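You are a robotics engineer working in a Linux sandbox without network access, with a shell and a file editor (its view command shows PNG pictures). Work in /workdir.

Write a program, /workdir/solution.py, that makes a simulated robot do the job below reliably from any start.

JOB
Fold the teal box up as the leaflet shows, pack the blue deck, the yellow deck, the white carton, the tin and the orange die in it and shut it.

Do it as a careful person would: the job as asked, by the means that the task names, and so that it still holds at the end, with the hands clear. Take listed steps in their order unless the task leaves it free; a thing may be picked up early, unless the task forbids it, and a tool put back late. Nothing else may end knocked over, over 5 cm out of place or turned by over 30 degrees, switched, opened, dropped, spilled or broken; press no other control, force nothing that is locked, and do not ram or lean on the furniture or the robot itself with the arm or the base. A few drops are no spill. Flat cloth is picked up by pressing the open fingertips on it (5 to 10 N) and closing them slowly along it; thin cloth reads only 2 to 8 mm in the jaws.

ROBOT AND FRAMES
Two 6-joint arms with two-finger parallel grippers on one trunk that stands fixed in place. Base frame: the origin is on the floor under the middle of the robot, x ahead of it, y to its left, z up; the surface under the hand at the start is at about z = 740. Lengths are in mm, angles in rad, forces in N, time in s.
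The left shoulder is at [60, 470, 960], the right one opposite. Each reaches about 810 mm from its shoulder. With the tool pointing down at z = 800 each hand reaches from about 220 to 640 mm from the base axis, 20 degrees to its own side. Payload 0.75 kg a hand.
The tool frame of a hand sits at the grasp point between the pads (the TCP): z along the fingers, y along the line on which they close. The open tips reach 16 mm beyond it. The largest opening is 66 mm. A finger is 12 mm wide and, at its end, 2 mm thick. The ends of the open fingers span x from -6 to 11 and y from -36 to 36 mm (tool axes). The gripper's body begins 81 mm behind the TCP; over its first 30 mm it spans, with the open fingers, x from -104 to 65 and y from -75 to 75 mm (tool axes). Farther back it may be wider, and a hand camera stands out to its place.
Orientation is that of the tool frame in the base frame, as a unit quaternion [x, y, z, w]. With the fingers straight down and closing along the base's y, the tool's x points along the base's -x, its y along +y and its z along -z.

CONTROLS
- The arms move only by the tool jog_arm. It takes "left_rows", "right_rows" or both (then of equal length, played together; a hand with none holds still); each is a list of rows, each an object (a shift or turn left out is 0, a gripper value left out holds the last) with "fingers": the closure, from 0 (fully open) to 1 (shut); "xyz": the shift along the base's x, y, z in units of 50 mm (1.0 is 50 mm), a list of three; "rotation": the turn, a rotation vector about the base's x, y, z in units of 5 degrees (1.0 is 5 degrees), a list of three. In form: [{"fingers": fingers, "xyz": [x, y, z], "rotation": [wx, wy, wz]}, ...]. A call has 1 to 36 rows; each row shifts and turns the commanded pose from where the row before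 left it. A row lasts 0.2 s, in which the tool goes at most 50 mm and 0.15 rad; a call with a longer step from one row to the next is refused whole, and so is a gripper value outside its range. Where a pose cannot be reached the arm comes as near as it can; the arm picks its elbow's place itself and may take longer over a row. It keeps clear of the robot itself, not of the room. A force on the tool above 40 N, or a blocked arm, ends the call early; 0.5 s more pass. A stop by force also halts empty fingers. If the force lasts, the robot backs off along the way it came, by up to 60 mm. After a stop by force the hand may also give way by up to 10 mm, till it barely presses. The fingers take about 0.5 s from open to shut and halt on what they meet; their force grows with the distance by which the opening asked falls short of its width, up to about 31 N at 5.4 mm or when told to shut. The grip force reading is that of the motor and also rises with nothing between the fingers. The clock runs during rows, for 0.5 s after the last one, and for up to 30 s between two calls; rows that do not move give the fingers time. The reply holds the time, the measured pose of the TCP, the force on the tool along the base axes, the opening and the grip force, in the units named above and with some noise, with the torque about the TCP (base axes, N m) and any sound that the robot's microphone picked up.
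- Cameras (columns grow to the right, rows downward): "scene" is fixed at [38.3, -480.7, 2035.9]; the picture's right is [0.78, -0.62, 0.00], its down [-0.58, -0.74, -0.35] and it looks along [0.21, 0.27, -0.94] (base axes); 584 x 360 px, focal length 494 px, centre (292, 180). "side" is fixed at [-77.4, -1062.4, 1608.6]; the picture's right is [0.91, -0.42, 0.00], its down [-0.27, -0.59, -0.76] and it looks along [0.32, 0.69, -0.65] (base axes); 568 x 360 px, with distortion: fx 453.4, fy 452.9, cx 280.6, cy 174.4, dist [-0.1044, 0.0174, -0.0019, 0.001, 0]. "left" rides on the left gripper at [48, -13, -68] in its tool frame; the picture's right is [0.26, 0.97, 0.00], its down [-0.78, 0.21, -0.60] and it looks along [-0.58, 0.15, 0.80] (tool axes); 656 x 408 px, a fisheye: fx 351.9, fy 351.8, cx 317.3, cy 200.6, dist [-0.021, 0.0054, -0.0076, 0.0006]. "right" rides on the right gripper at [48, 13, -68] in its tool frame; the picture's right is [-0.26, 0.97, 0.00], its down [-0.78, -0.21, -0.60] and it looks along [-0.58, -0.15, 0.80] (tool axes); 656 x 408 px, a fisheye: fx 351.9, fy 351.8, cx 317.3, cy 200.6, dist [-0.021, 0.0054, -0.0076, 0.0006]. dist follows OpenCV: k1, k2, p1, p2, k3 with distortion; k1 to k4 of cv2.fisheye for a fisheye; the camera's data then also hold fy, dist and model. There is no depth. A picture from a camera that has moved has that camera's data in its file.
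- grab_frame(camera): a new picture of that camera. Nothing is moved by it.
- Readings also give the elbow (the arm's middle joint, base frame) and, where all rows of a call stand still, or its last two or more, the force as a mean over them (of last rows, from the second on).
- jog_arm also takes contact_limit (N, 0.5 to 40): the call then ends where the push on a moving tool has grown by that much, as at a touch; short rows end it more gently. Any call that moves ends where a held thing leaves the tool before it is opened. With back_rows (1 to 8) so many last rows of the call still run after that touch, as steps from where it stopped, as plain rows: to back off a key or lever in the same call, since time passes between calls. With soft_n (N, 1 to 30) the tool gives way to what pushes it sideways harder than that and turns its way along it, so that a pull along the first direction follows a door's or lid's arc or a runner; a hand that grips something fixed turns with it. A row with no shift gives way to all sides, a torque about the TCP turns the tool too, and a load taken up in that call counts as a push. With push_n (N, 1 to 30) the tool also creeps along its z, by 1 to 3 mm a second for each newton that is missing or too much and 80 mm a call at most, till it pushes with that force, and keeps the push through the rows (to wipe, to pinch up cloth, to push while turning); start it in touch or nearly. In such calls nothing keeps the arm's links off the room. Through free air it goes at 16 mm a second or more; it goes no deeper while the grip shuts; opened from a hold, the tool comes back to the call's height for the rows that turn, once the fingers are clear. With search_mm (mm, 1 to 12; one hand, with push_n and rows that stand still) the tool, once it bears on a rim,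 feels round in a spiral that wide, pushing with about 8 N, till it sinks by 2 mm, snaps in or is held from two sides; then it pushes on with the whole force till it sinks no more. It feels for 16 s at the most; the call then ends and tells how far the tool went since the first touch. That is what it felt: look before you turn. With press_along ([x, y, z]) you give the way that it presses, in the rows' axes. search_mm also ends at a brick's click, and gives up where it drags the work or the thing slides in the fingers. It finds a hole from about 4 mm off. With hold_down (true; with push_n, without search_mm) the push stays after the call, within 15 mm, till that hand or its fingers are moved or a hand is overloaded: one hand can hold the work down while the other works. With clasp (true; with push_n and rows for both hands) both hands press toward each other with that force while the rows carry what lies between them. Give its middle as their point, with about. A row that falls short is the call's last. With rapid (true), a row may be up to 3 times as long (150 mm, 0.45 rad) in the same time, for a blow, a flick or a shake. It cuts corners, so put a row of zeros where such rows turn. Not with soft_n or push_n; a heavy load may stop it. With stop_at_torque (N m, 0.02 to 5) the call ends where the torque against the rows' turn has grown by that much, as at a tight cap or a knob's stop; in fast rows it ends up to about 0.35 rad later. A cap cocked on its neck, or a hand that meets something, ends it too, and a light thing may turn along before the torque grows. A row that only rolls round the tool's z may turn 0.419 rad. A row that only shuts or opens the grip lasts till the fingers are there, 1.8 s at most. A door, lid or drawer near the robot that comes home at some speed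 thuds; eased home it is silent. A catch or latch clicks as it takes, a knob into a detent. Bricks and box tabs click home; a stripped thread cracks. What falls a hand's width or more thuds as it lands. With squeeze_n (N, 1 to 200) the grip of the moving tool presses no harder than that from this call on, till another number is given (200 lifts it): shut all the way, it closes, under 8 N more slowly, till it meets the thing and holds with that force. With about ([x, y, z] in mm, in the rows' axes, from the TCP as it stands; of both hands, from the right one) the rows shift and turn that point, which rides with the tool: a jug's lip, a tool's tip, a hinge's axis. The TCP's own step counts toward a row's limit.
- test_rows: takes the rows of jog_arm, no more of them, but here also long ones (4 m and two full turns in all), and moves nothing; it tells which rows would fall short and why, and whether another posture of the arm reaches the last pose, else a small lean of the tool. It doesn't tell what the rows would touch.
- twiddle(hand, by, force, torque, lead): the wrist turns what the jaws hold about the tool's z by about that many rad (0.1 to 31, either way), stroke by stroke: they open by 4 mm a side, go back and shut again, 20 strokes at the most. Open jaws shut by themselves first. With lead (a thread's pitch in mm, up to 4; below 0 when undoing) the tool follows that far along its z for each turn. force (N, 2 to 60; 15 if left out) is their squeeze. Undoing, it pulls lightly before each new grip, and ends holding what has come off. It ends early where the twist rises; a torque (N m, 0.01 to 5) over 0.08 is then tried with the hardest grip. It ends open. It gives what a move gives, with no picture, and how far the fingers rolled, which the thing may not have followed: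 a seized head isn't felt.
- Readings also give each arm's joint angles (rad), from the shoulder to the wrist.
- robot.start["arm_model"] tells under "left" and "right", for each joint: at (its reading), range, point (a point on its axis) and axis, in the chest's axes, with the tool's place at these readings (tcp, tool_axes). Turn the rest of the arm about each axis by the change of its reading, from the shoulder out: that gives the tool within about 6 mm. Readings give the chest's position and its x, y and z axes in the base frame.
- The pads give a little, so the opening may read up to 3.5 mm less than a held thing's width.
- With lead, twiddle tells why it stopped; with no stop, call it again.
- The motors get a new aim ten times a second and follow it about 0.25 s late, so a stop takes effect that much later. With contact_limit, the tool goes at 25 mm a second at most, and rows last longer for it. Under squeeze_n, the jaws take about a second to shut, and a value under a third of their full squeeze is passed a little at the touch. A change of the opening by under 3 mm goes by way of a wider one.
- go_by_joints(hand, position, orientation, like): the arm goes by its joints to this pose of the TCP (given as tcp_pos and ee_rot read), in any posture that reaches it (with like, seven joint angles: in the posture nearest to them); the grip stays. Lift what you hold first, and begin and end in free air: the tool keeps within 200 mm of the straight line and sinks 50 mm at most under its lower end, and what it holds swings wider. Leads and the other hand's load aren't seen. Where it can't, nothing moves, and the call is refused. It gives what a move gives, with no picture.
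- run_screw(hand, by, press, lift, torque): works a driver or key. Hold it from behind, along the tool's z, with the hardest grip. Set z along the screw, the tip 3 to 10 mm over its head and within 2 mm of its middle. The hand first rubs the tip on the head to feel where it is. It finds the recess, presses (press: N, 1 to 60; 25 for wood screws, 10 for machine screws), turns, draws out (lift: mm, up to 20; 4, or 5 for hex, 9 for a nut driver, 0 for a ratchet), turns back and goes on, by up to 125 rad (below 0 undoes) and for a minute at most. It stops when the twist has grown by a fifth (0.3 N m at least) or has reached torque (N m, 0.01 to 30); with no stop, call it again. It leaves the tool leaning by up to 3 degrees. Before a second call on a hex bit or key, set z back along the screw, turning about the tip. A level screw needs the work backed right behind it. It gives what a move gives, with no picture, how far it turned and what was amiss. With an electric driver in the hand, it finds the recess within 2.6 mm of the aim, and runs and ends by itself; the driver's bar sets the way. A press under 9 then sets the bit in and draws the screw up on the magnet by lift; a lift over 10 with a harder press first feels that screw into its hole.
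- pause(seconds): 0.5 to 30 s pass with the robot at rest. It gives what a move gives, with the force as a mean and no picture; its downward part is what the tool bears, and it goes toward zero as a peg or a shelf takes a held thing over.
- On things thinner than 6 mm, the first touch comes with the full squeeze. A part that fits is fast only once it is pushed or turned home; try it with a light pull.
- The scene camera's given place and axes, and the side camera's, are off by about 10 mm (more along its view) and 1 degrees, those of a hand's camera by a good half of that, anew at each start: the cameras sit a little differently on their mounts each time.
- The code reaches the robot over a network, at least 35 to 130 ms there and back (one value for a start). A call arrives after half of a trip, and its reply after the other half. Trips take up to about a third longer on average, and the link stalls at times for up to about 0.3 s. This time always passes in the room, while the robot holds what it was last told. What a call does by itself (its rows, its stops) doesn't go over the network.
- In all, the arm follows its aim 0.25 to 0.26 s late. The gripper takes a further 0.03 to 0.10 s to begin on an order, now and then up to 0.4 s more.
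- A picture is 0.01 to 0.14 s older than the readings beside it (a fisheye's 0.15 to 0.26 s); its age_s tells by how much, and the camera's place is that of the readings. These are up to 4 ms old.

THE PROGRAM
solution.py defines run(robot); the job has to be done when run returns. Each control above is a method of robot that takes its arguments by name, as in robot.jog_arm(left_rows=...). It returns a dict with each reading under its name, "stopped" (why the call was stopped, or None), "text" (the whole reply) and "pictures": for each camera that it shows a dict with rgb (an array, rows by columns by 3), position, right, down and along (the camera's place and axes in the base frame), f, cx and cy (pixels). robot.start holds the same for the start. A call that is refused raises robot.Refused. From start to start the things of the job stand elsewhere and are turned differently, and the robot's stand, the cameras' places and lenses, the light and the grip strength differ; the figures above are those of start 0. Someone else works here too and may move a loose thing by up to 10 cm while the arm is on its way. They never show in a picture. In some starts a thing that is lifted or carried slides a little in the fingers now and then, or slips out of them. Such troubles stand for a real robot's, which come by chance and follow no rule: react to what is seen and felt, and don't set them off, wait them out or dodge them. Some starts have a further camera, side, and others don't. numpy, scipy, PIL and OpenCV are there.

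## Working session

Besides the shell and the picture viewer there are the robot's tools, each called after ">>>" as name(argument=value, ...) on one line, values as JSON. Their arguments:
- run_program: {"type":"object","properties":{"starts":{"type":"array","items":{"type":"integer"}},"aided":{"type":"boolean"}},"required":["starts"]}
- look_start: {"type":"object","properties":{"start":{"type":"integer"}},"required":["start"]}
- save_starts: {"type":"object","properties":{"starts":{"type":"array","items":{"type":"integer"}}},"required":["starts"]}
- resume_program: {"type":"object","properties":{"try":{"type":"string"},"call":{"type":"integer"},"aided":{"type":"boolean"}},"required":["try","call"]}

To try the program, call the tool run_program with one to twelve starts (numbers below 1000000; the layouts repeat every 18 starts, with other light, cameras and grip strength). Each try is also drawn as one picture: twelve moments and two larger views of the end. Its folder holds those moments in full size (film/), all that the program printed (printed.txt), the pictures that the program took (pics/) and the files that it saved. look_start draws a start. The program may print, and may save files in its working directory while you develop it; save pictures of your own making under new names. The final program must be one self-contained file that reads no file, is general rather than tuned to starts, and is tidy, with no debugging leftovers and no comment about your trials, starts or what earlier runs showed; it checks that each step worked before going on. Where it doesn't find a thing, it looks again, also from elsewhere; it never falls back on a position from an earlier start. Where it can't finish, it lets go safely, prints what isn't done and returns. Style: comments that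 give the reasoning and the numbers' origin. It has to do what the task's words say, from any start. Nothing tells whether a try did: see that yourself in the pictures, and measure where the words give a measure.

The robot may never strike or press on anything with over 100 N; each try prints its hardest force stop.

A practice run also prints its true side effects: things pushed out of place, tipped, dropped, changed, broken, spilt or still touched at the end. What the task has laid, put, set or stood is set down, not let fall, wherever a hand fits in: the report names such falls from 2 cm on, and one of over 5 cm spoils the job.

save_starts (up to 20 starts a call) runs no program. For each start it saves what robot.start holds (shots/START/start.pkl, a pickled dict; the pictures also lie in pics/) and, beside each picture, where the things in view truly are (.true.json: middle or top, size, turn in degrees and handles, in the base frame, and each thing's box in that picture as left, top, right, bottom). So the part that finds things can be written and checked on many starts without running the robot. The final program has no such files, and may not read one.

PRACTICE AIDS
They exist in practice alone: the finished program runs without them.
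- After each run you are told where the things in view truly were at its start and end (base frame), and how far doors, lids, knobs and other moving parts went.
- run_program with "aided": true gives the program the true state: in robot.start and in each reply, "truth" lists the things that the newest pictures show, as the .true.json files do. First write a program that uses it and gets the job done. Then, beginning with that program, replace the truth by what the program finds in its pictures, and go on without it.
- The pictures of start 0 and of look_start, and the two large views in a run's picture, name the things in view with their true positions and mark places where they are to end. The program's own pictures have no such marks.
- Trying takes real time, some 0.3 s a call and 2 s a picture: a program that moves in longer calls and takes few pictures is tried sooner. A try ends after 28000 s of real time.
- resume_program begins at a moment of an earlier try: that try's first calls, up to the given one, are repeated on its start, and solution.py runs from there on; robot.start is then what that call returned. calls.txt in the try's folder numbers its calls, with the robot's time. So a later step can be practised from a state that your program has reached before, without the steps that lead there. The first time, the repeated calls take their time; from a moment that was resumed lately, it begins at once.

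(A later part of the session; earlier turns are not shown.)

```bash
cd /workdir; sed -n 300,435p src/h_job.py
```

```text
        rig.move("left", [inner(-35, 55, -42, 56, 5)], squeeze_n=25)
        rig.move("left", [inner(u, z, tilt, (2.5 - u) / cosd(tilt), down, step=3)
                          for u, z, tilt, down in ((-37, 38, -24, 8), (-32, 25, -10, 7), (-27, 14, -2, 7), (-26, 3, 0, 10))], rest=2)
        for _ in range(3):
            rig.move("left", [inner(-26, 3, 0, 28, 4), inner(-17, 3, 0, 18, 2, step=2), inner(-8, 6, 0, 9, step=1.5), inner(-5, 9, 0, 3, step=1)], rest=3, squeeze_n=200)
            self.note("left")
            if self.left.opening < 13:
                break
            rig.move("left", [inner(-29, 10, 0, 31), inner(-29, 3, 0, 31, 10, step=2)], rest=2)
        for k, squeeze in enumerate((6, 6, 8, 4.5, 10)):
            if rig.clicks < clicks + 2 and self.left.opening < 13:
                if k:
                    rig.move("left", [inner(-10, 4, 0, 13, step=1), inner(-10, 13, 0, 13, step=2), inner(-5, 13, 0, 3, step=1)], rest=3, squeeze_n=200)
                rig.move("left", [inner(-5, 9, 0, 3)] * 3 + [inner(-5, 3, 0, 3, 10 + 1.5 * squeeze, step=0.5)], rest=3, squeeze_n=squeeze)
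                self.note("left")
        rig.move("left", [cut.pose(-3.5, 6, 0, 30)] * 2, squeeze_n=200)
        self.check_front()

    def check_front(self):
        cut = self.front_cut(-52, 10)
        self.rig.move("left", [cut.pose(-3.5, 60, -8, 36, step=15), cut.pose(0, 100, -15, OPEN, step=15)])
        self.expect({"front": (89, 8), "top": (83, 8), "inner": (96, 8), "front ear1": (87, 3), "front ear-1": (88, 3),
                     "side1": (89, 3), "side-1": (89, 2)}, {"front": 48, "top": 54, "inner": 60, "side1": 83})
        if not self.see("left"):
            self.survey("left")

    def pin(self, along=(0.25, -0.4, -1), look=False):
        """The left fingertips press on the top of the front wall, which is 7 mm wide."""
        def way():
            ways = [[Pose(self.box.at(-30, 78, z), self.box.R @ tool(along, (k, 0, 0)), opening, (0, 0, -push), step)
                     for z, opening, push, step in ((80, OPEN * look, 0, 30), (50, 0, 0, 8), (45, 0, 22, 1.5))] for k in (1, -1)]
            return first(self.left, ((w, w) for w in ways))
        for _ in range(3):
            if look:
                self.approach("left", lambda: way()[0])
            self.go("left", way()[:2], within=2)
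            self.rig.move("left", way()[2:], rest=3)
            self.note("left")
            if self.box.local(self.left.p)[2] > 33:
                return
            back_off(self.rig, "left")
            look = True
        raise Failed("the fingertips slide off the front wall")

    def front_wall(self):
        rig, clicks, pressed = self.rig, self.rig.clicks, False
        for _ in range(8):
            if self.box.angle["front"] < 22:
                self.release()
                self.raise_front()
            elif not self.grip:
                self.hold_side(self.front_place()).hold(push=20)
                self.survey("left", (0, 60, 20), (10, 3))
            elif self.box.angle["front"] < 75:
                self.roll_over()
                pressed = False
            else:
                self.pin()
                if rig.clicks >= clicks + 2 or pressed:
                    self.release()
                    self.expect({"front": (89.5, 0.3), "top": (83, 0.3), "inner": (96, 0.3), "front ear1": (89.5, 0.3),
                                 "front ear-1": (89.5, 0.3), "side1": (90.5, 1), "side-1": (89.5, 1)})
                    return self.survey("right", (0, -30, 20), (6, 2))
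                self.check_front()
                pressed = True
        raise Failed("the front wall would not roll over")

    def back_ears(self):
        if not self.left.push.any():
            self.hold_front(*self.front_place())
            self.release()
            self.pin(look=True)
            self.survey("right", (0, -30, 20), (10, 3))
        for s in (-1, 1):
            self.ear(s, -1, 85, True)
        let_go(self.rig, "left", 40, 0)

    def stand_off(self, hand):
        """Takes a hand away from over the box, to its own side."""
        s = SIDE[hand]
        if s * self.box.local(self.rig.arms[hand].p)[1] < 220:
            self.go(hand, [Pose(self.box.at(-20, s * 260, 230), self.box.R @ tool((0, -0.55 * s, -1), (0, 1, 0)), OPEN)])

    def survey_lid(self, x=0):
        self.grip.renew()
        self.survey("right", (x, -150, 70), (5, 2))

    def lift_lid(self):
        rig, grip = self.rig, self.grip

        def outer(u, z, tilt=-48, step=8):
            return Section(self.box, -35, -END_Y, (0, -1), (-1, 0)).pose(u, z, tilt, OPEN, 1, step=step)
        self.approach("right", lambda: outer(243, 90, step=30))
        grip.hold(32)
        rig.go("right", [outer(243, 70, step=30), outer(243, 18, step=12)], within=2.5)
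        rig.move("right", [outer(230, 7, step=5), outer(208, 7, step=5)])
        grip.hold(push=20, step=3)
        rig.move("right", [outer(208 * cosd(a), 208 * sind(a), np.interp(a, (20, 90), (-48, -25))) for a in (10, 20, 30, 40)])
        rig.move("right", [outer(170 * cosd(a), 170 * sind(a), -35) for a in (55, 70, 85, 100, 105)], rest=15)
        self.note("right")
        rig.move("right", [outer(170 * cosd(a), 170 * sind(a), -35) for a in (90, 70, 50)] + [outer(150, 140, -35), outer(190, 230, -35, 20)])
        self.expect({"back": (34, 15), "lid": (13, 8), "flap": (0, 3), "wing1": (0, 2), "wing-1": (0, 2)})
        self.survey_lid()

    def hold_for_lid(self):
        if not self.grip:
            self.hold_front(405, min(self.board_edge - 115, -100), 0)
            if self.box.angle["back"] > 22:
                self.survey_lid()

    def raise_lid(self):
        self.hold_for_lid()
        for _ in range(3):
            if self.box.angle["back"] <= 22:
                self.lift_lid()
        if self.box.angle["back"] <= 22:
            raise Failed("the back wall would not come up")

    def roll_wing(self, s):
        rig, name = self.rig, f"wing{s}"
        back, lid = self.box.angle["back"], self.box.angle["lid"]
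        way = [(self.box.angle[name], back, lid), (35, (back + 70) / 2, lid), (70, 72, 12), (95, 87, 5), (130, 66, 8), (100, 55, 10), (68, 47, 11)]

        def pose(side, slant, angles, out=0.0, opening=0.0, step=5.0):
            along = vec(-s * sind(slant), cosd(slant))
            return self.box.bent(dict(zip((name, "back", "lid"), angles))).holding(
                name, *(vec(s * (WING_X + 22), LID_Y - 113) - out * along), along, side, opening, step)
        k = first(self.right, (((side, slant), [pose(side, slant, way[0], 50)] + [pose(side, slant, w) for w in way])
                               for slant in (20, 14, 8, 0, -8) for side in (1, -1)))
        self.go("right", [pose(*k, way[0], 50, 56, 30), pose(*k, way[0], 0, 56, 12)], within=2)
        rig.move("right", [pose(*k, way[0])], rest=3, squeeze_n=200)
        rig.move("right", [pose(*k, w) for w in way[1:4]], rest=10)
        rig.move("right", [pose(*k, way[4], step=3)], rest=15)
        self.note("right")
        rig.move("right", [pose(*k, w) for w in way[5:]] + [pose(*k, way[-1], 0, 30)] * 2 + [pose(*k, way[-1], 60, 30, 15)])
        self.expect({name: (55, 22), "back": (38, 5), "lid": (11, 4), "flap": (0, 4)})
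```

```bash
cd /workdir; cat src/f_watch.py src/g_fold.py
```

```text
# ---------------------------------------------------------------- keeping track

class Thing:
    """One of the things to pack. It is gripped across its size[0]."""

    def __init__(self, name, size, period, slot, slide, colour):
        self.name, self.size, self.period, self.slot, self.slide = name, vec(*size), period, slot, slide
        self.colour = colour
        self.foot, self.yaw, self.packed = None, 0.0, False

    @property
    def round(self):
        return self.period < 90

    def yaws(self):
        return self.yaw + np.arange(0, 360, self.period)

    def corners(self, foot, yaw):
        if not self.round:
            return block(foot[:2], self.size, yaw, foot[2])
        return np.array([foot + vec(cosd(a) / 2, sind(a) / 2, z) * self.size for a in range(0, 360, 15) for z in (0, 1)])


def things():
    return [Thing("blue deck", (53, 73, 19), 180, (36, -36), 14, lambda g, b: [(b > 0.22) & (b - 0.45 * g > 0.13) & (g > 0.1)]),
            Thing("yellow deck", (53, 73, 19), 180, (-36, -36), 14, lambda g, b: [(b < pale) & (g > -0.27) for pale in (-0.5, -0.38)]),
            Thing("white carton", (42, 56, 26), 180, (47, 31), 6, lambda g, b: [(abs(g - 0.02) < 0.19) & (abs(b - 0.04) < 0.19)]),
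            Thing("tin", (47, 47, 24), 30, (-45, 29), 8, lambda g, b: [(g > 0.15) & (b < pale) for pale in (-0.2, -0.1)]),
            Thing("orange die", (25, 25, 25), 90, (2, 26), 6, lambda g, b: [(g < -0.35) & (b < -0.33), (g < -0.08) & (b < -0.1)])]


SIDE = {"left": 1, "right": -1}
# Fingertips (from the blank's middle), the fingers' direction and their closing line.
STANCES = {"left": [((0, 170, 170), (0, -0.45, -1), (1, 0, 0)), ((-60, 130, 150), (0.4, -0.5, -1), (0, 1, 0)),
                    ((30, 150, 200), (0.4, -0.7, -1), (0.5, 1, 0)), ((-70, 120, 130), (0.15, -0.75, -1), (0, 1, 0))],
           "right": [((0, -60, 150), (-0.5, 0, -1), (0, 1, 0)), ((-40, 0, 130), (0, -0.4, -1), (-1, 0.3, 0)),
                     ((60, -20, 130), (0.1, -0.3, -1), (-1, 0, 0)), ((0, -120, 150), (0, 0.1, -1), (-1, 0, 0)),
                     ((-60, -170, 130), (0, 0.7, -1), (0, 1, 0))]}


class Watch:
    """What the robot knows about the box and the table, and its ways of finding it out."""

    def __init__(self, rig):
        self.rig, self.left, self.right = rig, rig.arms["left"], rig.arms["right"]
        self.box, self.doubt = Box(400, -170, 0), dict.fromkeys(CREASES, 0.3)
        self.things = things()
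        self.otherwise = ()
        self.sight = self.board = self.board_edge = self.table_edge = None

    def go(self, hand, poses, within=None):
        """Travels over the walls, and with the right hand also over the raised lid."""
        high = hand == "right" and self.box.angle["back"] > 10
        self.rig.travel(hand, poses, 230 if high else 80, within)

    def park(self, hand):
        pose = Pose((300, 580 * SIDE[hand], 980), tool(-EZ, EY), OPEN)
        if np.linalg.norm(self.rig.arms[hand].p - pose.p) > 30:
            self.go(hand, [pose])

    def spread(self, shift, yaw, height=2.5, lean=0.5):
        return np.r_[shift, shift, yaw, height, lean, lean, [self.doubt[name] for name in CREASES]]

    def calibrate(self):
        """Both hands look at the flat blank from several sides."""
        self.park("right")
        self.park("left")
        for _ in range(3):
            scene = Sight(self.rig.look("scene"))
            self.box = self.box.moved(*search_box(scene, self.box, range(-180, 180, 4))[0])
            sightings, worst = [], np.inf
            for hand, arm in self.rig.arms.items():
                for at, along, across in STANCES[hand]:
                    p = vec(self.box.x, self.box.y, TABLE) + at
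                    poses = [Pose(p + s * (arm.shoulder - p), tool(along, across), OPEN) for s in np.arange(0, 0.4, 0.04)]
                    for pose in [pose for pose in poses if arm.reaches([pose], 0.08)][:1]:
                        self.go(hand, [pose])
                        new = all(s.arm is not arm for s in sightings)
                        fit = BoxFit(Sight(self.rig.look(hand)), self.box, self.spread(*((25, 5, 12, 3) if new else (10, 3, 8, 2)))).solve()
                        if fit.good:
                            sightings.append(Sighting(arm, fit))
                            place, worst = calibrate_joints([self.left, self.right], sightings, self.box.place)
                            self.box = self.box.moved(*place)
                self.park(hand)
            dbg('cal', len(sightings), '%.1f' % worst)
            if worst < 12 and all(sum(s.arm is arm for s in sightings) > 2 for arm in self.rig.arms.values()):
                self.align_scene()
                return self.map_table()
        raise Failed("the blank can't be seen well")

    def align_scene(self):
        """Sets the scene camera right by the blank."""
        view = self.rig.look("scene")
        fit = BoxFit(Sight(view), self.box, self.spread(20, 2, 0.1, 0.01)).solve()
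        if fit.good:
            seen = fit.box(fit.x)
            self.rig.scene_shift = np.r_[0, 0, np.radians(self.box.yaw - seen.yaw), self.box.at(*seen.local(view.pos)) - view.pos]
        dbg('scene %.2f' % fit.share)

    def map_board(self):
        self.park("right")
        self.park("left")
        self.sight = Sight(self.rig.look("scene"))
        self.board = find_board(self.sight)
        self.board_edge = self.board[:, 1].min()
        dbg('board', self.board.mean(0), '%.0f' % self.board_edge)

    def map_table(self):
        """Finds the board, the things on it and the table's edge."""
        self.map_board()
        self.table_edge = table_edge(self.sight)
        for thing in self.things:
            thing.foot = np.r_[self.board.mean(0), TABLE + BOARD]
            self.locate(thing, 170)
        dbg('edge', self.table_edge)

    def expect(self, bent, *otherwise):
        """Notes what a step should have done to the creases, as name -> (angle, doubt), and
        the angles to which they spring back where it has failed."""
        self.box = self.box.bent({name: angle for name, (angle, _) in bent.items()})
        self.doubt.update({name: doubt for name, (_, doubt) in bent.items()})
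        self.otherwise = otherwise

    def see(self, hand, moved=(4, 1.5), hints=()):
        """Measures the box from where the hand is, given by how much it may have shifted and
        turned. Tells whether the picture showed it, with all creases that were in doubt."""
        self.sight = Sight(self.rig.look(hand))
        boxes = [self.box, *map(self.box.bent, self.otherwise)]
        fit = self.fit = max((BoxFit(self.sight, box, self.spread(*moved)).solve(hints) for box in boxes), key=lambda f: f.worth)
        if not fit.good or fit.doubt[6:].max() > 9:
            return False
        self.box, self.otherwise = fit.box(fit.x), ()
        self.doubt = {name: min(self.doubt[name], max(doubt, 2.5), 5) for name, doubt in zip(CREASES, fit.doubt[6:])}
        return True

    def viewpoints(self, hand, target, distance):
        """Poses that put the target just beyond the fingertips in the hand's picture."""
        arm = self.rig.arms[hand]
        for swing, lean in ((0, 20), (0, 35), (50, 25), (-50, 25), (0, 50), (50, 45), (-50, 45)):
            away = unit((target - arm.shoulder) * [1, 1, 0])
            ray = sind(lean) * away - cosd(lean) * EZ
            R = tool(ray, turn(EZ, 90 + swing) @ away) @ turn(EY, 17)
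            pose = Pose(target - distance * ray - R @ arm.camera_at, R, OPEN)
            if arm.reaches([pose], 0.08):
                yield pose

    def survey(self, hand, target=(0, 0, 20), moved=(20, 8)):
        """Measures the box from high up; failing that, from elsewhere, and with the scene camera's help."""
        hints = []
        for k in range(5):
            around = self.box.moved(*hints[0]) if hints else self.box
            poses = list(self.viewpoints(hand, around.at(*target), 330))
            if poses:
                self.go(hand, [poses[k % len(poses)]])
            if self.see(hand, moved, hints):
                return
            moved = 40, 15
            hints = [search_box(Sight(self.rig.look("scene")), self.box, self.box.yaw + np.arange(-48, 49, 4))[0]]
        raise Failed("the box can't be seen well")

    def approach(self, hand, hover, target=(0, 0, 20)):
        """Goes to the pose hover() over the work and measures the box from there: what the hand
        sees itself is free of its arm's errors. Starts again where the box had been moved."""
        for _ in range(3):
            self.go(hand, [hover()])
            before = self.box
            if not self.see(hand, (6, 2.5)):
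                self.survey(hand, target)
                self.go(hand, [hover()])
            if self.box.off(before) < 20:
                return

    def ground(self, place):
        """The height of what a thing at this place stands on."""
        if np.all(np.abs(self.box.local([*place[:2], 0])[:2]) < (SIDE_X, END_Y)):
            return TABLE + CARD
        return TABLE + BOARD * (cv2.pointPolygonTest(self.board, tuple(place[:2]), True) > -3)

    def locate(self, thing, reach, expected=False):
        """Looks for a thing in the last picture, so far round its last place. Where it has just
        been set down, a weaker match will do."""
        place, share = search_thing(self.sight, thing, thing.foot, reach, self.table_edge)
        foot = np.r_[place[:2], self.ground(place)]
        if foot[2] != thing.foot[2]:
            place, share = search_thing(self.sight, thing, foot, 20, self.table_edge)
        self.share = share
        found = share > (0.33 if expected and np.linalg.norm(foot - thing.foot) < 12 else 0.5)
        if found:
            thing.foot, thing.yaw = np.r_[place[:2], foot[2]], place[2]
        return found

    def hunt(self, thing):
        """Looks for a thing from high up: at its last place, in the box, and round the board."""
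        middle = self.board.mean(0)
        for place in (thing.foot[:2], self.box.place[:2], *(self.board + middle) / 2, *(1.4 * self.board - 0.4 * middle)):
            for pose in list(self.viewpoints("left", np.r_[place, TABLE], 330))[:1]:
                self.go("left", [pose])
                self.sight = Sight(self.rig.look("left"))
                if self.locate(thing, 400):
                    return
        self.park("left")
        self.sight = Sight(self.rig.look("scene"))
        if not self.locate(thing, 500):
            raise Failed(f"the {thing.name} can't be found")


# ---------------------------------------------------------------- folding

class Section:
    """An upright plane across a crease: u runs outward from it, z up from the table."""

    def __init__(self, box, x, y, outward, camera, lean=0.0):
        self.origin, self.out, self.lean = box.at(x, y), box.R @ unit([*outward, 0]), lean
        self.side = np.sign(np.cross(self.out, -EZ) @ box.R @ [*camera, 0])

    def at(self, u, z):
        return self.origin + u * self.out + z * EZ

    def local(self, p):
        return vec((p - self.origin) @ self.out, p[2] - TABLE)

    def pose(self, u, z, tilt, opening, finger=0, ask=None, push=0, step=5.0, inward=0):
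        """The outer fingertip (finger = 1), the inner one (-1) or their middle (0) at (u, z).
        A positive tilt leans the hand inward, which raises the outer finger."""
        across = cosd(tilt) * self.out + sind(tilt) * EZ
        R = tool(sind(tilt) * self.out - cosd(tilt) * EZ, self.side * across)
        p = self.at(u, z) - finger * across * opening / 2 - R[:, 2] * TIP_HALF * abs(sind(self.lean))
        return Pose(p, R @ turn(EY, -self.lean),
                    opening if ask is None else ask, -push * EZ - inward * self.out, step)

    def holding(self, angle, r, opening=0.0, lift=0.0, step=5.0):
        """The fingers along a panel that stands at this angle, their tips r from the crease."""
        return self.pose(r * cosd(angle), CARD / 2 + r * sind(angle) + lift, angle - 90, opening, step=step)

    def tip(self, arm, finger):
        return self.local(arm.p + finger * self.side * arm.R[:, 1] * arm.opening / 2)

    def tilt(self, arm):
        return np.degrees(np.arcsin(self.side * arm.R[2, 1]))


class Slipped(Failed):
    """A stroke was cut short, or the card has left the fingers."""


class Lever:
    """One hand folding a panel: the inner fingertip pins the blank a little inside the crease,
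    and the outer finger works on the panel. All forces stay between the two fingers."""

    def __init__(self, rig, hand, cut, width):
        self.rig, self.hand, self.arm, self.cut, self.width = rig, hand, rig.arms[hand], cut, width
        self.pin = self.behind = self.last = None
        self.level = -2.0

    def pose(self, tilt, span, squeeze=0.0, push=15, step=1.5, inward=0):
        # Tilted, the finger stands on the far corner of its 2 mm end.
        return self.cut.pose(self.pin - 2 * (1 - cosd(tilt)), CARD + 2 * sind(max(tilt, 0)), tilt, span, -1,
                             ask=span - squeeze, push=push, step=step, inward=inward)

    def move(self, poses, rest=0, **options):
        if self.rig.move(self.hand, poses, begin=self.last, rest=rest, **options):
            raise Slipped("a stroke on a side wall was stopped")
        self.last = poses[-1]

    def span(self, tilt, angle):
        return self.behind * cosd(tilt) + self.width * cosd(angle - tilt)

    def seat(self):
        """Sets the outer fingertip on the table beside a flat panel. Closing at a slight tilt
        brings the inner one down on the blank, which it draws up to the outer one."""
        cut, arm, edge = self.cut, self.arm, self.width + 8
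        self.rig.travel(self.hand, [cut.pose(edge + 1, z, -4.5, OPEN, 1, step=s) for z, s in ((60, 30), (6, 12))], within=1.5)
        self.move([cut.pose(edge + 1, 0, -4.5, OPEN, 1, push=18, step=2)], squeeze_n=4.5)
        for self.level in np.arange(-3, -0.5, 0.35):
            both = cut.pose(edge, 0, self.level, OPEN, 1, push=18, step=0.5)
            self.move([cut.pose(edge, 0, -4.5, arm.opening, 1, push=18), cut.pose(edge, 0, -4.5, OPEN, 1, push=18, step=2),
                       both, both, cut.pose(edge, 0, self.level, OPEN - 11, 1, ask=OPEN - 16, push=18, step=0.8)], rest=2)
            dbg('.%.0f/%.0f' % (OPEN - arm.opening, arm.grip))
            if arm.opening > OPEN - 13.3 or 'MOCK' in globals():
                self.pin = edge - arm.opening - 5
                return
        raise Slipped("the fingers find no hold on the flat blank")

    def lift(self):
        """The first stroke, in one gentle move, as the finger has only the card's thickness to hold on to."""
        wide, poses = self.arm.opening, []
        for tilt in (*np.arange(self.level, 5.5), 8, 12, 16):
            poses.append(self.pose(tilt, wide, 8, push=20, step=1))
            self.pin -= 0.5
        self.move(poses, squeeze_n=8)
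        self.behind, self.level = self.arm.opening - self.width + 1, self.level + 0.3
        dbg('b%.0f/%.0f' % (self.behind, self.arm.grip))
        return self.arm.grip > 1.5 and self.arm.opening > wide - 6

    def wrench(self, push):
        """A firmer first stroke, for an edge that slips off in the gentle one: the hand presses
        harder, and draws the outer finger against the edge while it rocks."""
        self.seat()
        wide, poses = self.arm.opening, []
        self.pin += 5
        for k, tilt in enumerate((self.level, -1, 1, 4, 8, 12, 16, 20)):
            span = (wide - WALL) * cosd(tilt) + WALL * cosd(0.3 * tilt + 3)
            self.pin -= 2.5 if k > 1 else 0.5
            poses.append(self.pose(tilt, span, np.interp(k, (0, 2, 7), (2.5, 5, 15)), np.interp(k, (0, 2), (22, push)),
                                   99, np.interp(k, (0, 2), (3, 10))))
        self.move(poses, squeeze_n=16)
        self.move([self.pose(20, self.arm.opening, push=9, step=3)])
        self.release(20)

    def meet(self, rest):
        """Takes a raised edge: the outer finger shoves the blank along by a little, which
        makes the distance from the edge to the pin exact."""
        cut = self.cut
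        reach = self.width * cosd(rest) + CARD / 2 * sind(rest)
        self.behind = min(25.0, OPEN - 2 - reach)
        wide, z = reach + self.behind, np.interp(rest, (6, 15), (1.5, 3))
        self.pin = -self.behind - 1
        self.rig.travel(self.hand, [cut.pose(reach + 7, h, -3, wide, 1, step=s) for h, s in ((75, 30), (z + 2, 12))], within=2)
        self.move([cut.pose(reach - 1, z, -3, wide, 1, step=2), self.pose(-1, wide),
                   self.pose(-1, wide, 7, push=21)], rest=2, squeeze_n=5)
        dbg('meet%.0f'%(self.arm.opening - wide))
        self.behind += self.arm.opening - wide

    def rock(self, rest, tilts, squeeze):
        """Rocks the hand over with the panel's edge squeezed: the edge sticks to the finger.
        Returns the panel's angle, or None where the edge got away."""
        depth = self.width * sind(rest - self.level) - self.behind * sind(self.level)
        poses = []
        for t in tilts:
            angle = t + np.degrees(np.arcsin(min((self.behind * sind(t) + depth) / self.width, 0.85)))
            self.pin -= 1.5 if t == 2 else 0.3
            poses.append(self.pose(t, self.span(t, angle), 7, push=21 + t / 8, step=2))
        self.move(poses, squeeze_n=squeeze)
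        dbg('r%.0f:%.0f/%.0f'%(angle,self.arm.opening - self.span(t, angle),self.arm.grip))
        return angle if self.arm.grip > 1.5 else None

    def bite(self, tilt, rest):
        """Lets the panel spring back, and takes its edge again, farther up the finger."""
        level = self.level + rest / 8
        self.move([self.pose(tilt, self.arm.opening, 3, push=9, step=3), self.pose(tilt, OPEN, push=9, step=2),
                   self.pose(level, OPEN, step=4), self.pose(level, OPEN),
                   self.pose(level, self.span(level, rest), 7, push=21)], rest=2, squeeze_n=5)
        self.behind += self.arm.opening - self.span(level, rest)

    def release(self, tilt):
        self.move([self.pose(tilt, s) for s in np.linspace(self.arm.opening, 60, 5)[1:]] + [self.pose(5, OPEN, step=5)])

    def prise(self, rest):
        """Gives a panel that lies (nearly) flat a lasting bend, in small strokes."""
        tilt = None
        if rest < 10:
            self.seat()
            tilt, rest = 16, 7
            if not self.lift():
                return self.release(tilt)
        else:
            self.meet(rest)
        for _ in range(3):
            if tilt:
                self.bite(tilt, rest)
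            tilt = 24
            angle = self.rock(rest, (2, *range(8, tilt + 1, 4)), 7)
            rest = max(rest, 0.56 * (angle - 12)) if angle else rest
            if rest > 24 or self.behind < 6:
                break
        self.release(tilt)

    def turn_over(self, rest):
        """Takes a panel that stands at 20 degrees or more past the upright."""
        self.meet(rest)
        self.rock(rest, (2, 8, 12, 16), 7)
        # Tilted, the push on the pin closes the fingers by itself, so the motor has to ease off.
        self.rock(rest, range(18, 39, 4), 3.5)
        spans = np.linspace(self.arm.opening, 0.75 * self.behind * cosd(38), 10)[1:]
        self.move([self.pose(38, s, 1, push=22) for s in spans], rest=2, squeeze_n=8)
        self.release(38)


def let_go(rig, hand, up=50.0, opening=OPEN):
    arm = rig.arms[hand]
    p, R = arm.p, arm.R
    rig.move(hand, [Pose(p + 2 * EZ, R, step=4), Pose(p + 4 * EZ, R, opening, step=0.7), Pose(p + up * EZ, R, step=15)])


def back_off(rig, hand):
    """Takes a hand out of whatever it is in: back along its fingers, then up."""
    arm = rig.arms[hand]
    p, R = arm.p, arm.R
    with suppress(Failed):
        rig.move(hand, [Pose(p + 2 * EZ, R, min(arm.opening + 10, OPEN), step=1)], rest=2, squeeze_n=200)
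        rig.move(hand, [Pose(p - 60 * R[:, 2], R, step=10)])
    top, R, _ = arm.fk(arm.raised(arm.true_q, TABLE + 130))
    with suppress(Failed):
        rig.move(hand, [Pose(top, R, OPEN, step=15)])


class OutOfReach(Failed):
    """Found in planning, before the hand has moved."""


def first(arm, ways):
    """The first of these (choice, poses) that the arm can follow."""
    ways = list(ways)
    for margin in (0.08, 0.02):
        for choice, poses in ways:
            if arm.reaches(poses, margin):
                return choice
    raise OutOfReach(f"the {arm.name} hand can't reach its work")


class Grip:
    """A hand's pinch on a standing wall, by which it carries the box or holds it down. It keeps
    to the box as its own hand has seen it."""

    def __init__(self, rig, hand, box, x, y, camera, lean, tips=14):
        self.rig, self.hand, self.box = rig, hand, box
        self.x, self.y, self.camera, self.lean, self.tips, self.wall = x, y, camera, lean, tips, 89.0

    def cut(self, box=None):
        if abs(self.x) == SIDE_X:
            return Section(box or self.box, self.x, self.y, (self.x, 0), (0, self.camera), self.lean)
        return Section(box or self.box, self.x, self.y, (0, self.y), (self.camera, 0), self.lean)

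    def pose(self, up=0.0, opening=0.0, push=0.0, step=8.0, box=None):
        return self.cut(box).pose(13 * cosd(self.wall), self.tips + up, self.wall - 90, opening, push=push, step=step)

    @property
    def holds(self):
        return self.rig.arms[self.hand].opening > 0.7 or 'MOCK' in globals()

    def check(self):
        if not self.holds:
            raise Slipped("the box has slipped out of the fingers")

    def hold(self, up=0.0, push=0.0, step=8.0):
        self.check()
        self.rig.move(self.hand, [self.pose(up, push=push, step=step)])
        self.check()

    def renew(self):
        """Lets the box drop flat, should it have tilted in the fingers, and holds it down again."""
        self.check()
        self.rig.move(self.hand, [self.pose()] + [self.pose(0, 18)] * 3 + [self.pose()] * 4 + [self.pose(push=10), self.pose(push=20)])
        self.check()

    def take(self):
        self.rig.travel(self.hand, [self.pose(60, 46, step=30), self.pose(0, 46, step=12)], within=2.5)
        self.rig.move(self.hand, [self.pose()], rest=3, squeeze_n=200)

    def carry(self, *place):
        start, self.box = self.box, self.box.moved(*place)
        self.rig.move(self.hand, [self.pose(4, box=start.toward(self.box, s)) for s in (0, 0.33, 0.67, 1)] + [self.pose()])
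```

```bash
cd /workdir; cat src/b_arm.py src/c_rig.py src/d_box.py
```

```text
# ---------------------------------------------------------------- arms

TIP = vec(4.0, 0.0, 16.0)     # middle of the fingers' end edges in the tool frame
TIP_HALF = 5.3                # half the length of such an edge
OPEN = 66.0
# Per joint: the lag that friction leaves behind the command (rad), the droop for each
# metre of the wrist's lever (rad), and the stiffness (N m per rad).
PLAY = vec(5.5, 11.3, 9.0, 3.5, 3.0, 7.0) * 1e-3
DROOP = vec(0.0, -0.045, -0.05, 0.0, 0.0, 0.0)
STIFF = vec(200.0, 270.0, 270.0, 100.0, 100.0, 50.0)


class Pose:
    """Where the fingertips are to go: place, axes, opening, push (N) and mm a row."""

    def __init__(self, p, R, opening=None, push=(0, 0, 0), step=30.0):
        self.p, self.R, self.opening = np.array(p, float), R, opening
        self.push, self.step = np.array(push, float), step

    def clears_stand(self):
        """Whether the gripper's body and the wrist keep off the robot's own stand."""
        corners = [(x, y * s, -97) for x, y in ((-104, 20), (-40, 75), (10, 75), (65, 25)) for s in (-1, 1)]
        body, wrist = self.p + np.array(corners) @ self.R.T, self.p - 216 * self.R[:, 2]
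        return np.all((body[:, 0] > 186) | (body[:, 2] > 885)) and (wrist[0] > 198 or wrist[2] > 960)


class Arm:
    """One arm. Poses are those of the fingertips, and true ones as far as pictures tell."""

    def __init__(self, name, start):
        model = start["arm_model"][name]
        self.name = name
        self.joints = [i for i, (low, high) in enumerate(model["range"]) if high > low]
        chest = np.array(start["chest position"], float)
        self.zero = np.array(model["at"])[self.joints]
        self.limits = np.array(model["range"])[self.joints]
        self.points = np.array(model["point"])[self.joints] + chest
        self.axes = np.array([unit(model["axis"][i]) for i in self.joints])
        self.R0 = Rotation.from_matrix(np.array(model["tool_axes"]).T).as_matrix()
        self.p0 = np.array(model["tcp"]) + chest + self.R0 @ TIP
        self.shoulder = self.points[1]
        self.offset = np.zeros(6)     # true joint angles less the read ones
        self.slack = np.zeros(6)      # where each joint's command stands within its play
        self.push = np.zeros(3)
        self.opening_asked = OPEN
        self.camera_at = self.camera_axes = None
        self.read(start)
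        self.order = self.q - self.droop(self.q)

    def chain(self, q):
        """Place and axes of the fingertips, and each joint's place and axis."""
        R, t = np.eye(3), np.zeros(3)
        axes, points = np.empty((6, 3)), np.empty((6, 3))
        for i in range(6):
            axes[i], points[i] = R @ self.axes[i], R @ self.points[i] + t
            R = R @ exp_rot(self.axes[i] * (q[i] - self.zero[i]))
            t = points[i] - R @ self.points[i]
        return R @ self.p0 + t, R @ self.R0, points, axes

    def fk(self, q):
        """Place and axes of the fingertips, and the Jacobian (mm and rad for each rad)."""
        p, R, points, axes = self.chain(q)
        return p, R, np.vstack([np.cross(axes, p - points).T, axes.T])

    def balls(self):
        """Centres and radii of balls that hold the arm."""
        p, R, points, _ = self.chain(self.true_q)
        hand = [((0, s * (self.opening / 2 + d / 4), -d), 9 + d / 3) for s in (1, -1) for d in (0, 10, 25, 45, 70)]
        hand += [((x, y, -112), 38) for x, y in ((-80, 0), (-40, 0), (0, 0), (45, 0), (0, 50), (0, -50))]
        links = np.linspace([points[1], points[2], p - 216 * R[:, 2]], [points[2], p - 216 * R[:, 2], p - 130 * R[:, 2]], 9)
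        return [(p + R @ c, r) for c, r in hand] + [(c, 65) for c in links.reshape(-1, 3)]

    def ik(self, p, R, q):
        """Joint angles near q for a pose, or None where it is out of reach."""
        q = np.array(q, float)
        for _ in range(60):
            p1, R1, J = self.fk(q)
            e = np.r_[p - p1, 200 * log_rot(R @ R1.T)]
            if np.abs(e).max() < 0.01:
                return q
            J[3:] *= 200
            d = np.linalg.solve(J.T @ J + 9 * np.eye(6), J.T @ e)
            q += d * min(1.0, 0.4 / np.abs(d).max())
        return None

    def droop(self, q):
        p, R, J = self.fk(q)
        return DROOP * (J[2] - np.cross(J[3:].T, 216 * R[:, 2])[:, 2]) / 1000

    def read(self, reply):
        n = self.name
        self.read_R = Rotation.from_quat(reply[n + "_ee_rot"]).as_matrix()
        self.read_tcp = np.array(reply[n + "_tcp_pos"], float)
        q = np.array(reply[n + "_joint angles"])[self.joints]
        fine = self.ik(self.read_tcp + self.read_R @ TIP, self.read_R, q)
        self.q = q if fine is None else fine
        self.opening = reply[n + "_opening"]
        self.force = np.array(reply[n + "_wrist_force"], float)
        self.grip = reply[n + "_grasp_force"]

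    @property
    def step(self):
        """What the arm was last told."""
        return self.order, self.slack, self.opening_asked, self.push

    @step.setter
    def step(self, step):
        self.order, self.slack, self.opening_asked, self.push = step

    @property
    def true_q(self):
        return self.q + self.offset

    @property
    def p(self):
        return self.fk(self.true_q)[0]

    @property
    def R(self):
        return self.fk(self.true_q)[1]

    def give(self, q, push):
        """How far the command has to lie beyond q for the fingertips to push so."""
        return self.fk(q)[2][:3].T @ push / 1000 / STIFF

    def plan(self, poses, begin=None, q=None, margin=0.0):
        """Per row: the joints' command, their slack, the opening and the push."""
        if q is None:
            q = self.true_q if begin is None else self.ik(begin.p, begin.R, self.true_q)
        if q is None:
            raise Failed(f"the {self.name} arm can't reach {begin.p.round()}")
        p, R, _ = self.fk(q)
        slack, opening, push, steps = self.slack, self.opening_asked, self.push, []
        for to in poses:
            w = log_rot(to.R @ R.T)
            wanted = opening if to.opening is None else to.opening
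            # The TCP and the wrist sweep farther than the tips in a turn.
            n = int(np.ceil(max(np.linalg.norm(to.p - p) / to.step, 1,
                                np.linalg.norm(w) / min(0.11, 0.02 * to.step))))
            for s in np.arange(1, n + 1) / n:
                q1 = self.ik(p + s * (to.p - p), exp_rot(s * w) @ R, q)
                if q1 is None or not self.within(q1 - self.offset, margin):
                    raise Failed(f"the {self.name} arm can't reach {to.p.round()}")
                # A joint that reverses first has to cross its play.
                slack = np.clip(slack + 8 * (q1 - q), -PLAY, PLAY)
                q, f = q1, push + s * (to.push - push)
                order = q - self.offset - self.droop(q) + slack + self.give(q, f)
                steps.append((order, slack, opening + s * (wanted - opening), f))
            p, R, opening, push = to.p, to.R, wanted, to.push
        return steps

    def split(self, steps):
        """The same way with no row over the robot's limits of 50 mm and 0.15 rad."""
        short, before = [], self.order
        for order, *others in steps:
            (p, R, _), (p1, R1, _) = self.fk(before), self.fk(order)
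            n = int(max(np.linalg.norm(p1 - R1 @ TIP - p + R @ TIP) / 48, np.linalg.norm(log_rot(R1 @ R.T)) / 0.145)) + 1
            short += [(before + (order - before) * (k + 1) / n, *others) for k in range(n)]
            before = order
        return short

    def postures(self, pose):
        """The joint angles, with the elbow up and the wrist not flipped, that reach a pose."""
        d = pose.p - self.shoulder
        for roll in (-2.0, 0.0, 2.0):
            q = self.ik(pose.p, pose.R, np.r_[self.heading(d), 0.3, 1.4, 0.0, 1.4, roll])
            if q is not None and abs(q[3]) < 1.9:
                q[5] = wrap(q[5], 2 * np.pi)
                if self.within(q - self.offset):
                    return q
        return None

    def raised(self, q, z):
        """The posture with the tips brought up to z, or as far toward it as the arm allows."""
        p, R, _ = self.fk(q)
        for rise in np.linspace(0, z - p[2], 7)[1:] if z > p[2] else ():
            q1 = self.ik(p + rise * EZ, R, q)
            if q1 is None or not self.within(q1 - self.offset, 0.08):
                break
            q = q1
        return q

    def heading(self, d):
        ahead = self.p0 - self.shoulder
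        return self.zero[0] + self.axes[0, 2] * wrap(np.arctan2(d[1], d[0]) - np.arctan2(ahead[1], ahead[0]), 2 * np.pi)

    def reaches(self, poses, margin=0.02):
        """Whether the arm can get to the first pose and go on from there through the others."""
        q = self.postures(poses[0])
        try:
            return (q is not None and all(p.clears_stand() for p in poses)
                    and bool(self.plan([Pose(p.p, p.R, step=60) for p in poses], q=q, margin=margin)))
        except Failed:
            return False

    def within(self, q, margin=0.0):
        """Whether the elbow and the wrist are well bent, and no joint is at its end."""
        return q[2] > 0.4 + 2 * margin and q[4] > 0.17 + margin and np.all(
            (q > self.limits[:, 0] + 0.04 + margin) & (q < self.limits[:, 1] - 0.04 - margin))

    def rows(self, steps):
        p, R, _ = self.fk(self.order)
        rows = []
        for order, _, opening, _ in steps:
            p1, R1, _ = self.fk(order)
            rows.append({"xyz": (((p1 - R1 @ TIP) - (p - R @ TIP)) / 50).tolist(),
                         "rotation": (np.degrees(log_rot(R1 @ R.T)) / 5).tolist(),
                         "fingers": float(np.clip(1 - opening / OPEN, 0, 1))})
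            p, R = p1, R1
        return rows

    def halt(self):
        """After a stop the command stands where it just holds the arm."""
        self.step = self.q - self.droop(self.true_q), np.zeros(6), self.opening_asked, np.zeros(3)

    def settle(self, gain=0.8):
        """In free air the joints tell where the command must stand. Rows are steps from there."""
        self.order = self.order + gain * (self.q - self.droop(self.true_q) + self.slack + self.give(self.true_q, self.push) - self.order)


class Rig:
    """The robot: both arms and the cameras."""

    def __init__(self, robot):
        self.robot = robot
        self.arms = {h: Arm(h, robot.start) for h in HANDS}
        self.scene_shift = np.zeros(6)
        self.clicks = 0
        for h, arm in self.arms.items():
            view = View(h, robot.start["pictures"][h])
            arm.camera_at = arm.read_R.T @ (view.pos - arm.read_tcp) - TIP
            arm.camera_axes = view.R @ arm.read_R
            calibrate_mount(arm, view)

    def call(self, name, **args):
        reply = getattr(self.robot, name)(**args)
        if "left_tcp_pos" in reply:
            for arm in self.arms.values():
                arm.read(reply)
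        self.clicks += reply["text"].partition("heard:")[2].partition("\n")[0].count("click")
        return reply

    def play(self, plans, loaded=False, **options):
        """Runs planned rows (hand -> steps). Returns why the robot stopped, if it did. Card that
        leaves the fingers ends a call too; the rows then go on, unless the hand is loaded."""
        for _ in range(40):
            plans = {h: self.arms[h].split(steps) for h, steps in plans.items()}
            count = max(len(steps) for steps in plans.values())
            plans = {h: steps + steps[-1:] * (count - len(steps)) for h, steps in plans.items()}
            rows = {h + "_rows": self.arms[h].rows(steps[:36]) for h, steps in plans.items()}
            reply = self.call("jog_arm", **rows, **options)
            why = reply["stopped"] or ("fell short" if "short" in reply["text"] else None)
            for h, steps in plans.items():
                self.arms[h].step = steps[:36][-1]
            done = 36
            if why:
                # A stop takes the push off both hands. One that held the work down has to do so again.
                holds = {h: [arm.step] for h, arm in self.arms.items() if h not in plans and arm.push.any()}
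                for arm in self.arms.values():
                    arm.halt()
                if loaded or "held thing" not in why:
                    if holds:
                        self.play(holds)
                    return why
                done = min(int(re.search(r"row (\d+)", why + " row 1").group(1)), count - 1)
                plans.update({h: steps * count for h, steps in holds.items()})
            if done >= count:
                return None
            plans = {h: steps[done:] for h, steps in plans.items()}
        raise Failed("the arms are stopped again and again")

    def move(self, hand, poses, begin=None, rest=1, **options):
        steps = self.arms[hand].plan(poses, begin)
        return self.play({hand: steps + steps[-1:] * rest}, **options)

    def go(self, hand, poses, within=None):
        """A move through free air, corrected till the fingertips are so near their aim."""
        arm = self.arms[hand]
        self.move(hand, poses)
        arm.settle()
        end = poses[-1]
        for _ in range(4 if within else 0):
            if np.linalg.norm(arm.p - end.p) < within:
                break
            # The joints' friction acts alike only when the hand comes in the same way again.
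            self.move(hand, [Pose(end.p + 12 * unit(poses[-2].p - end.p), end.R, step=12), end])
            arm.settle(1.0)

    def travel(self, hand, poses, clear=75.0, within=None):
        """Goes to the first pose by way of the joints, with the tips so far over the table, and
        then on through the others."""
        arm, first = self.arms[hand], poses[0]
        a, b = arm.true_q, arm.postures(first)
        if b is None:
            raise Failed(f"the {hand} arm can't reach {first.p.round()}")
        count = int(np.abs(b - a).max() / 0.3) + 1
        way = []
        for s in np.arange(count + 1) / count:
            p, R, _ = arm.fk(arm.raised(a + s * (b - a), TABLE + clear))
            way.append(Pose(p, R, first.opening if s else None, step=45))
        self.go(hand, way + poses, within)

    def look(self, name):
        view = View(name, self.call("grab_frame", camera=name)["pictures"][name])
        if name in HANDS:
            arm = self.arms[name]
            view.tips, view.tool, view.opening = arm.p, arm.R, arm.opening
            view.pos, view.R = arm.p + arm.R @ arm.camera_at, arm.camera_axes @ arm.R.T
        else:
            view.move(self.scene_shift)
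        view.balls = [ball for hand, arm in self.arms.items() if hand != name for ball in arm.balls()]
        return view


def finger_edges(opening, side):
    """Outline of a finger's end as its camera sees it (from the tips, tool axes): a point on
    the outer edge, the two corners of the end, a point on the inner edge."""
    y = opening / 2
    return np.array([[8.0, y + 8.5, -13.0], [5.3, y, 0], [-5.2, y, 0], [-8.4, y, -15.0]]) * [1, side, 1]


def calibrate_mount(arm, view):
    """The camera sits some mm off on its mount: its place follows from the fingertips."""
    light = np.minimum(view.rgb.max(2), 110).astype(float)
    starts, ends, signs = [], [], []
    for side in (-1, 1):
        edge = finger_edges(arm.opening, side)
        for a, b in zip(edge[:-1], edge[1:]):
            for s in np.linspace(0.15, 0.85, 10):
                starts.append(a + s * (b - a))
                ends.append(starts[-1] + unit(b - a))
                signs.append(-side)

    def seen(at):
        a, b = (view.pixels((np.array(p) - at) @ arm.camera_axes.T) for p in (starts, ends))
        d = (b - a) / np.linalg.norm(b - a, axis=1)[:, None]
        return a, np.column_stack([d[:, 1], -d[:, 0]]) * np.array(signs)[:, None]

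    blurred = cv2.GaussianBlur(light, (0, 0), 2)
    best, top = None, -np.inf
    for shift in np.mgrid[-12:12.1:1, -12:12.1:1, -9:9.1:3].reshape(3, -1).T:
        uv, n = seen(arm.camera_at + shift)
        score = np.nansum(np.minimum(sample(blurred, uv + 3 * n) - sample(blurred, uv - 3 * n), 40))
        if score > top:
            best, top = arm.camera_at + shift, score
    for reach in (7, 4, 3):
        uv, n = seen(best)
        steps = np.arange(-reach, reach + 0.1, 0.5)
        profile = np.nan_to_num(sample(light, uv[:, None] + n[:, None] * steps[:, None]))
        at, height, _ = peak(gaussian_filter1d(profile, 2, axis=1, order=1), steps)
        ok, found = height > 2, uv + n * at[:, None]
        fit = least_squares(lambda x: ((seen(x)[0] - found) * n).sum(1)[ok], best, loss="cauchy")
        best = fit.x
    arm.camera_at = best


# ---------------------------------------------------------------- the box

CARD = 2.5                    # the card's thickness
MID = TABLE + CARD / 2
SIDE_X, END_Y, WALL = 96.5, 81.5, 43.0     # the floor's half sizes, and the walls' height
EAR_Y, TOP_Y, INNER_Y, LID_Y, FLAP_Y, WING_X = 78.3, 124.5, 131.5, -124.6, -277.6, 92.0


def _mirrored(half):
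    return half + [(-x, y) for x, y in reversed(half)]


def _panels():
    """name -> (parent, point on the crease, its axis, outline), as the blank lies flat. The
    box's x runs across it, its y toward the wall that rolls over. A positive angle folds up."""
    panels = {
        "floor": (None, None, None, _mirrored([(SIDE_X, END_Y), (SIDE_X, -END_Y)])),
        "front": ("floor", (0, END_Y), EX, _mirrored([(97.5, TOP_Y), (97.5, END_Y)])),
        "top": ("front", (0, TOP_Y), EX, _mirrored([(93.7, INNER_Y), (93.7, TOP_Y)])),
        "inner": ("top", (0, INNER_Y), EX, _mirrored([(90.4, 171), (93.7, INNER_Y)])),
        "back": ("floor", (0, -END_Y), -EX, _mirrored([(97.5, -END_Y), (97.5, LID_Y)])),
        "lid": ("back", (0, LID_Y), -EX, _mirrored([(WING_X, LID_Y), (WING_X, FLAP_Y)])),
        "flap": ("lid", (0, FLAP_Y), -EX, _mirrored([(87.8, FLAP_Y), (76.2, -311.7)])),
    }
    for s in (1, -1):
        def flip(outline):
            return [(s * x, y) for x, y in outline][::s]
        panels[f"side{s}"] = ("floor", (s * SIDE_X, 0), -s * EY, flip(
            [(SIDE_X, EAR_Y), (139.5, EAR_Y), (139.5, -EAR_Y), (SIDE_X, -EAR_Y)]))
        panels[f"front ear{s}"] = (f"side{s}", (0, EAR_Y), EX, flip(
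            [(99.3, 132.8), (126.8, 132.8), (137.4, 113.6), (137.4, EAR_Y), (99.3, EAR_Y)]))
        panels[f"back ear{s}"] = (f"side{s}", (0, -EAR_Y), -EX, flip(
            [(99.3, -EAR_Y), (137.8, -EAR_Y), (137.8, -106.3), (128.2, -125.3), (99.3, -125.3)]))
        panels[f"wing{s}"] = ("lid", (s * WING_X, 0), -s * EY, flip(
            [(WING_X, -129), (105, -134), (118, -148.5), (128.1, -168), (128.1, -256.5), (WING_X, -269.6)]))
    return panels


PANELS = _panels()


class Box:
    """The box's place on the table and the angles of its creases (degrees)."""

    def __init__(self, x, y, yaw):
        self.x, self.y, self.yaw = x, y, yaw
        self.angle = {name: 0.0 for name in PANELS}

    @property
    def place(self):
        return vec(self.x, self.y, self.yaw)

    @property
    def R(self):
        return turn(EZ, self.yaw)

    def at(self, x, y, z=0.0):
        """World place of a point given in the box's axes, z from the table."""
        return self.R @ vec(x, y, z) + [self.x, self.y, TABLE]

    def local(self, p):
        return (np.asarray(p) - [self.x, self.y, TABLE]) @ self.R

    def frames(self):
        """Each panel's turn and shift from the flat blank into the world."""
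        out = {}
        for name, (parent, point, axis, _) in PANELS.items():
            if parent is None:
                out[name] = (self.R, vec(self.x, self.y, MID))
            else:
                R, t = out[parent]
                R1, c = R @ turn(axis, self.angle[name]), vec(*point, 0)
                out[name] = (R1, t + R @ c - R1 @ c)
        return out

    def bent(self, angles):
        other = Box(self.x, self.y, self.yaw)
        other.angle = {**self.angle, **angles}
        return other

    def moved(self, x, y, yaw):
        return Box(x, y, yaw).bent(self.angle)

    def toward(self, other, share):
        return self.moved(*(self.place + share * (other.place - self.place)))

    def off(self, other):
        """How far the walls lie from those of another box, at the most."""
        return np.hypot(self.x - other.x, self.y - other.y) + 2.2 * abs(wrap(self.yaw - other.yaw))

    def holding(self, name, x, y, along, side, opening=0.0, step=5.0):
        """Fingers that lie along a panel, their tips at (x, y) of the flat blank."""
        R, t = self.frames()[name]
        return Pose(R @ vec(x, y, 0) + t, tool(R @ vec(*along, 0), side * R[:, 2]), opening, step=step)
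```

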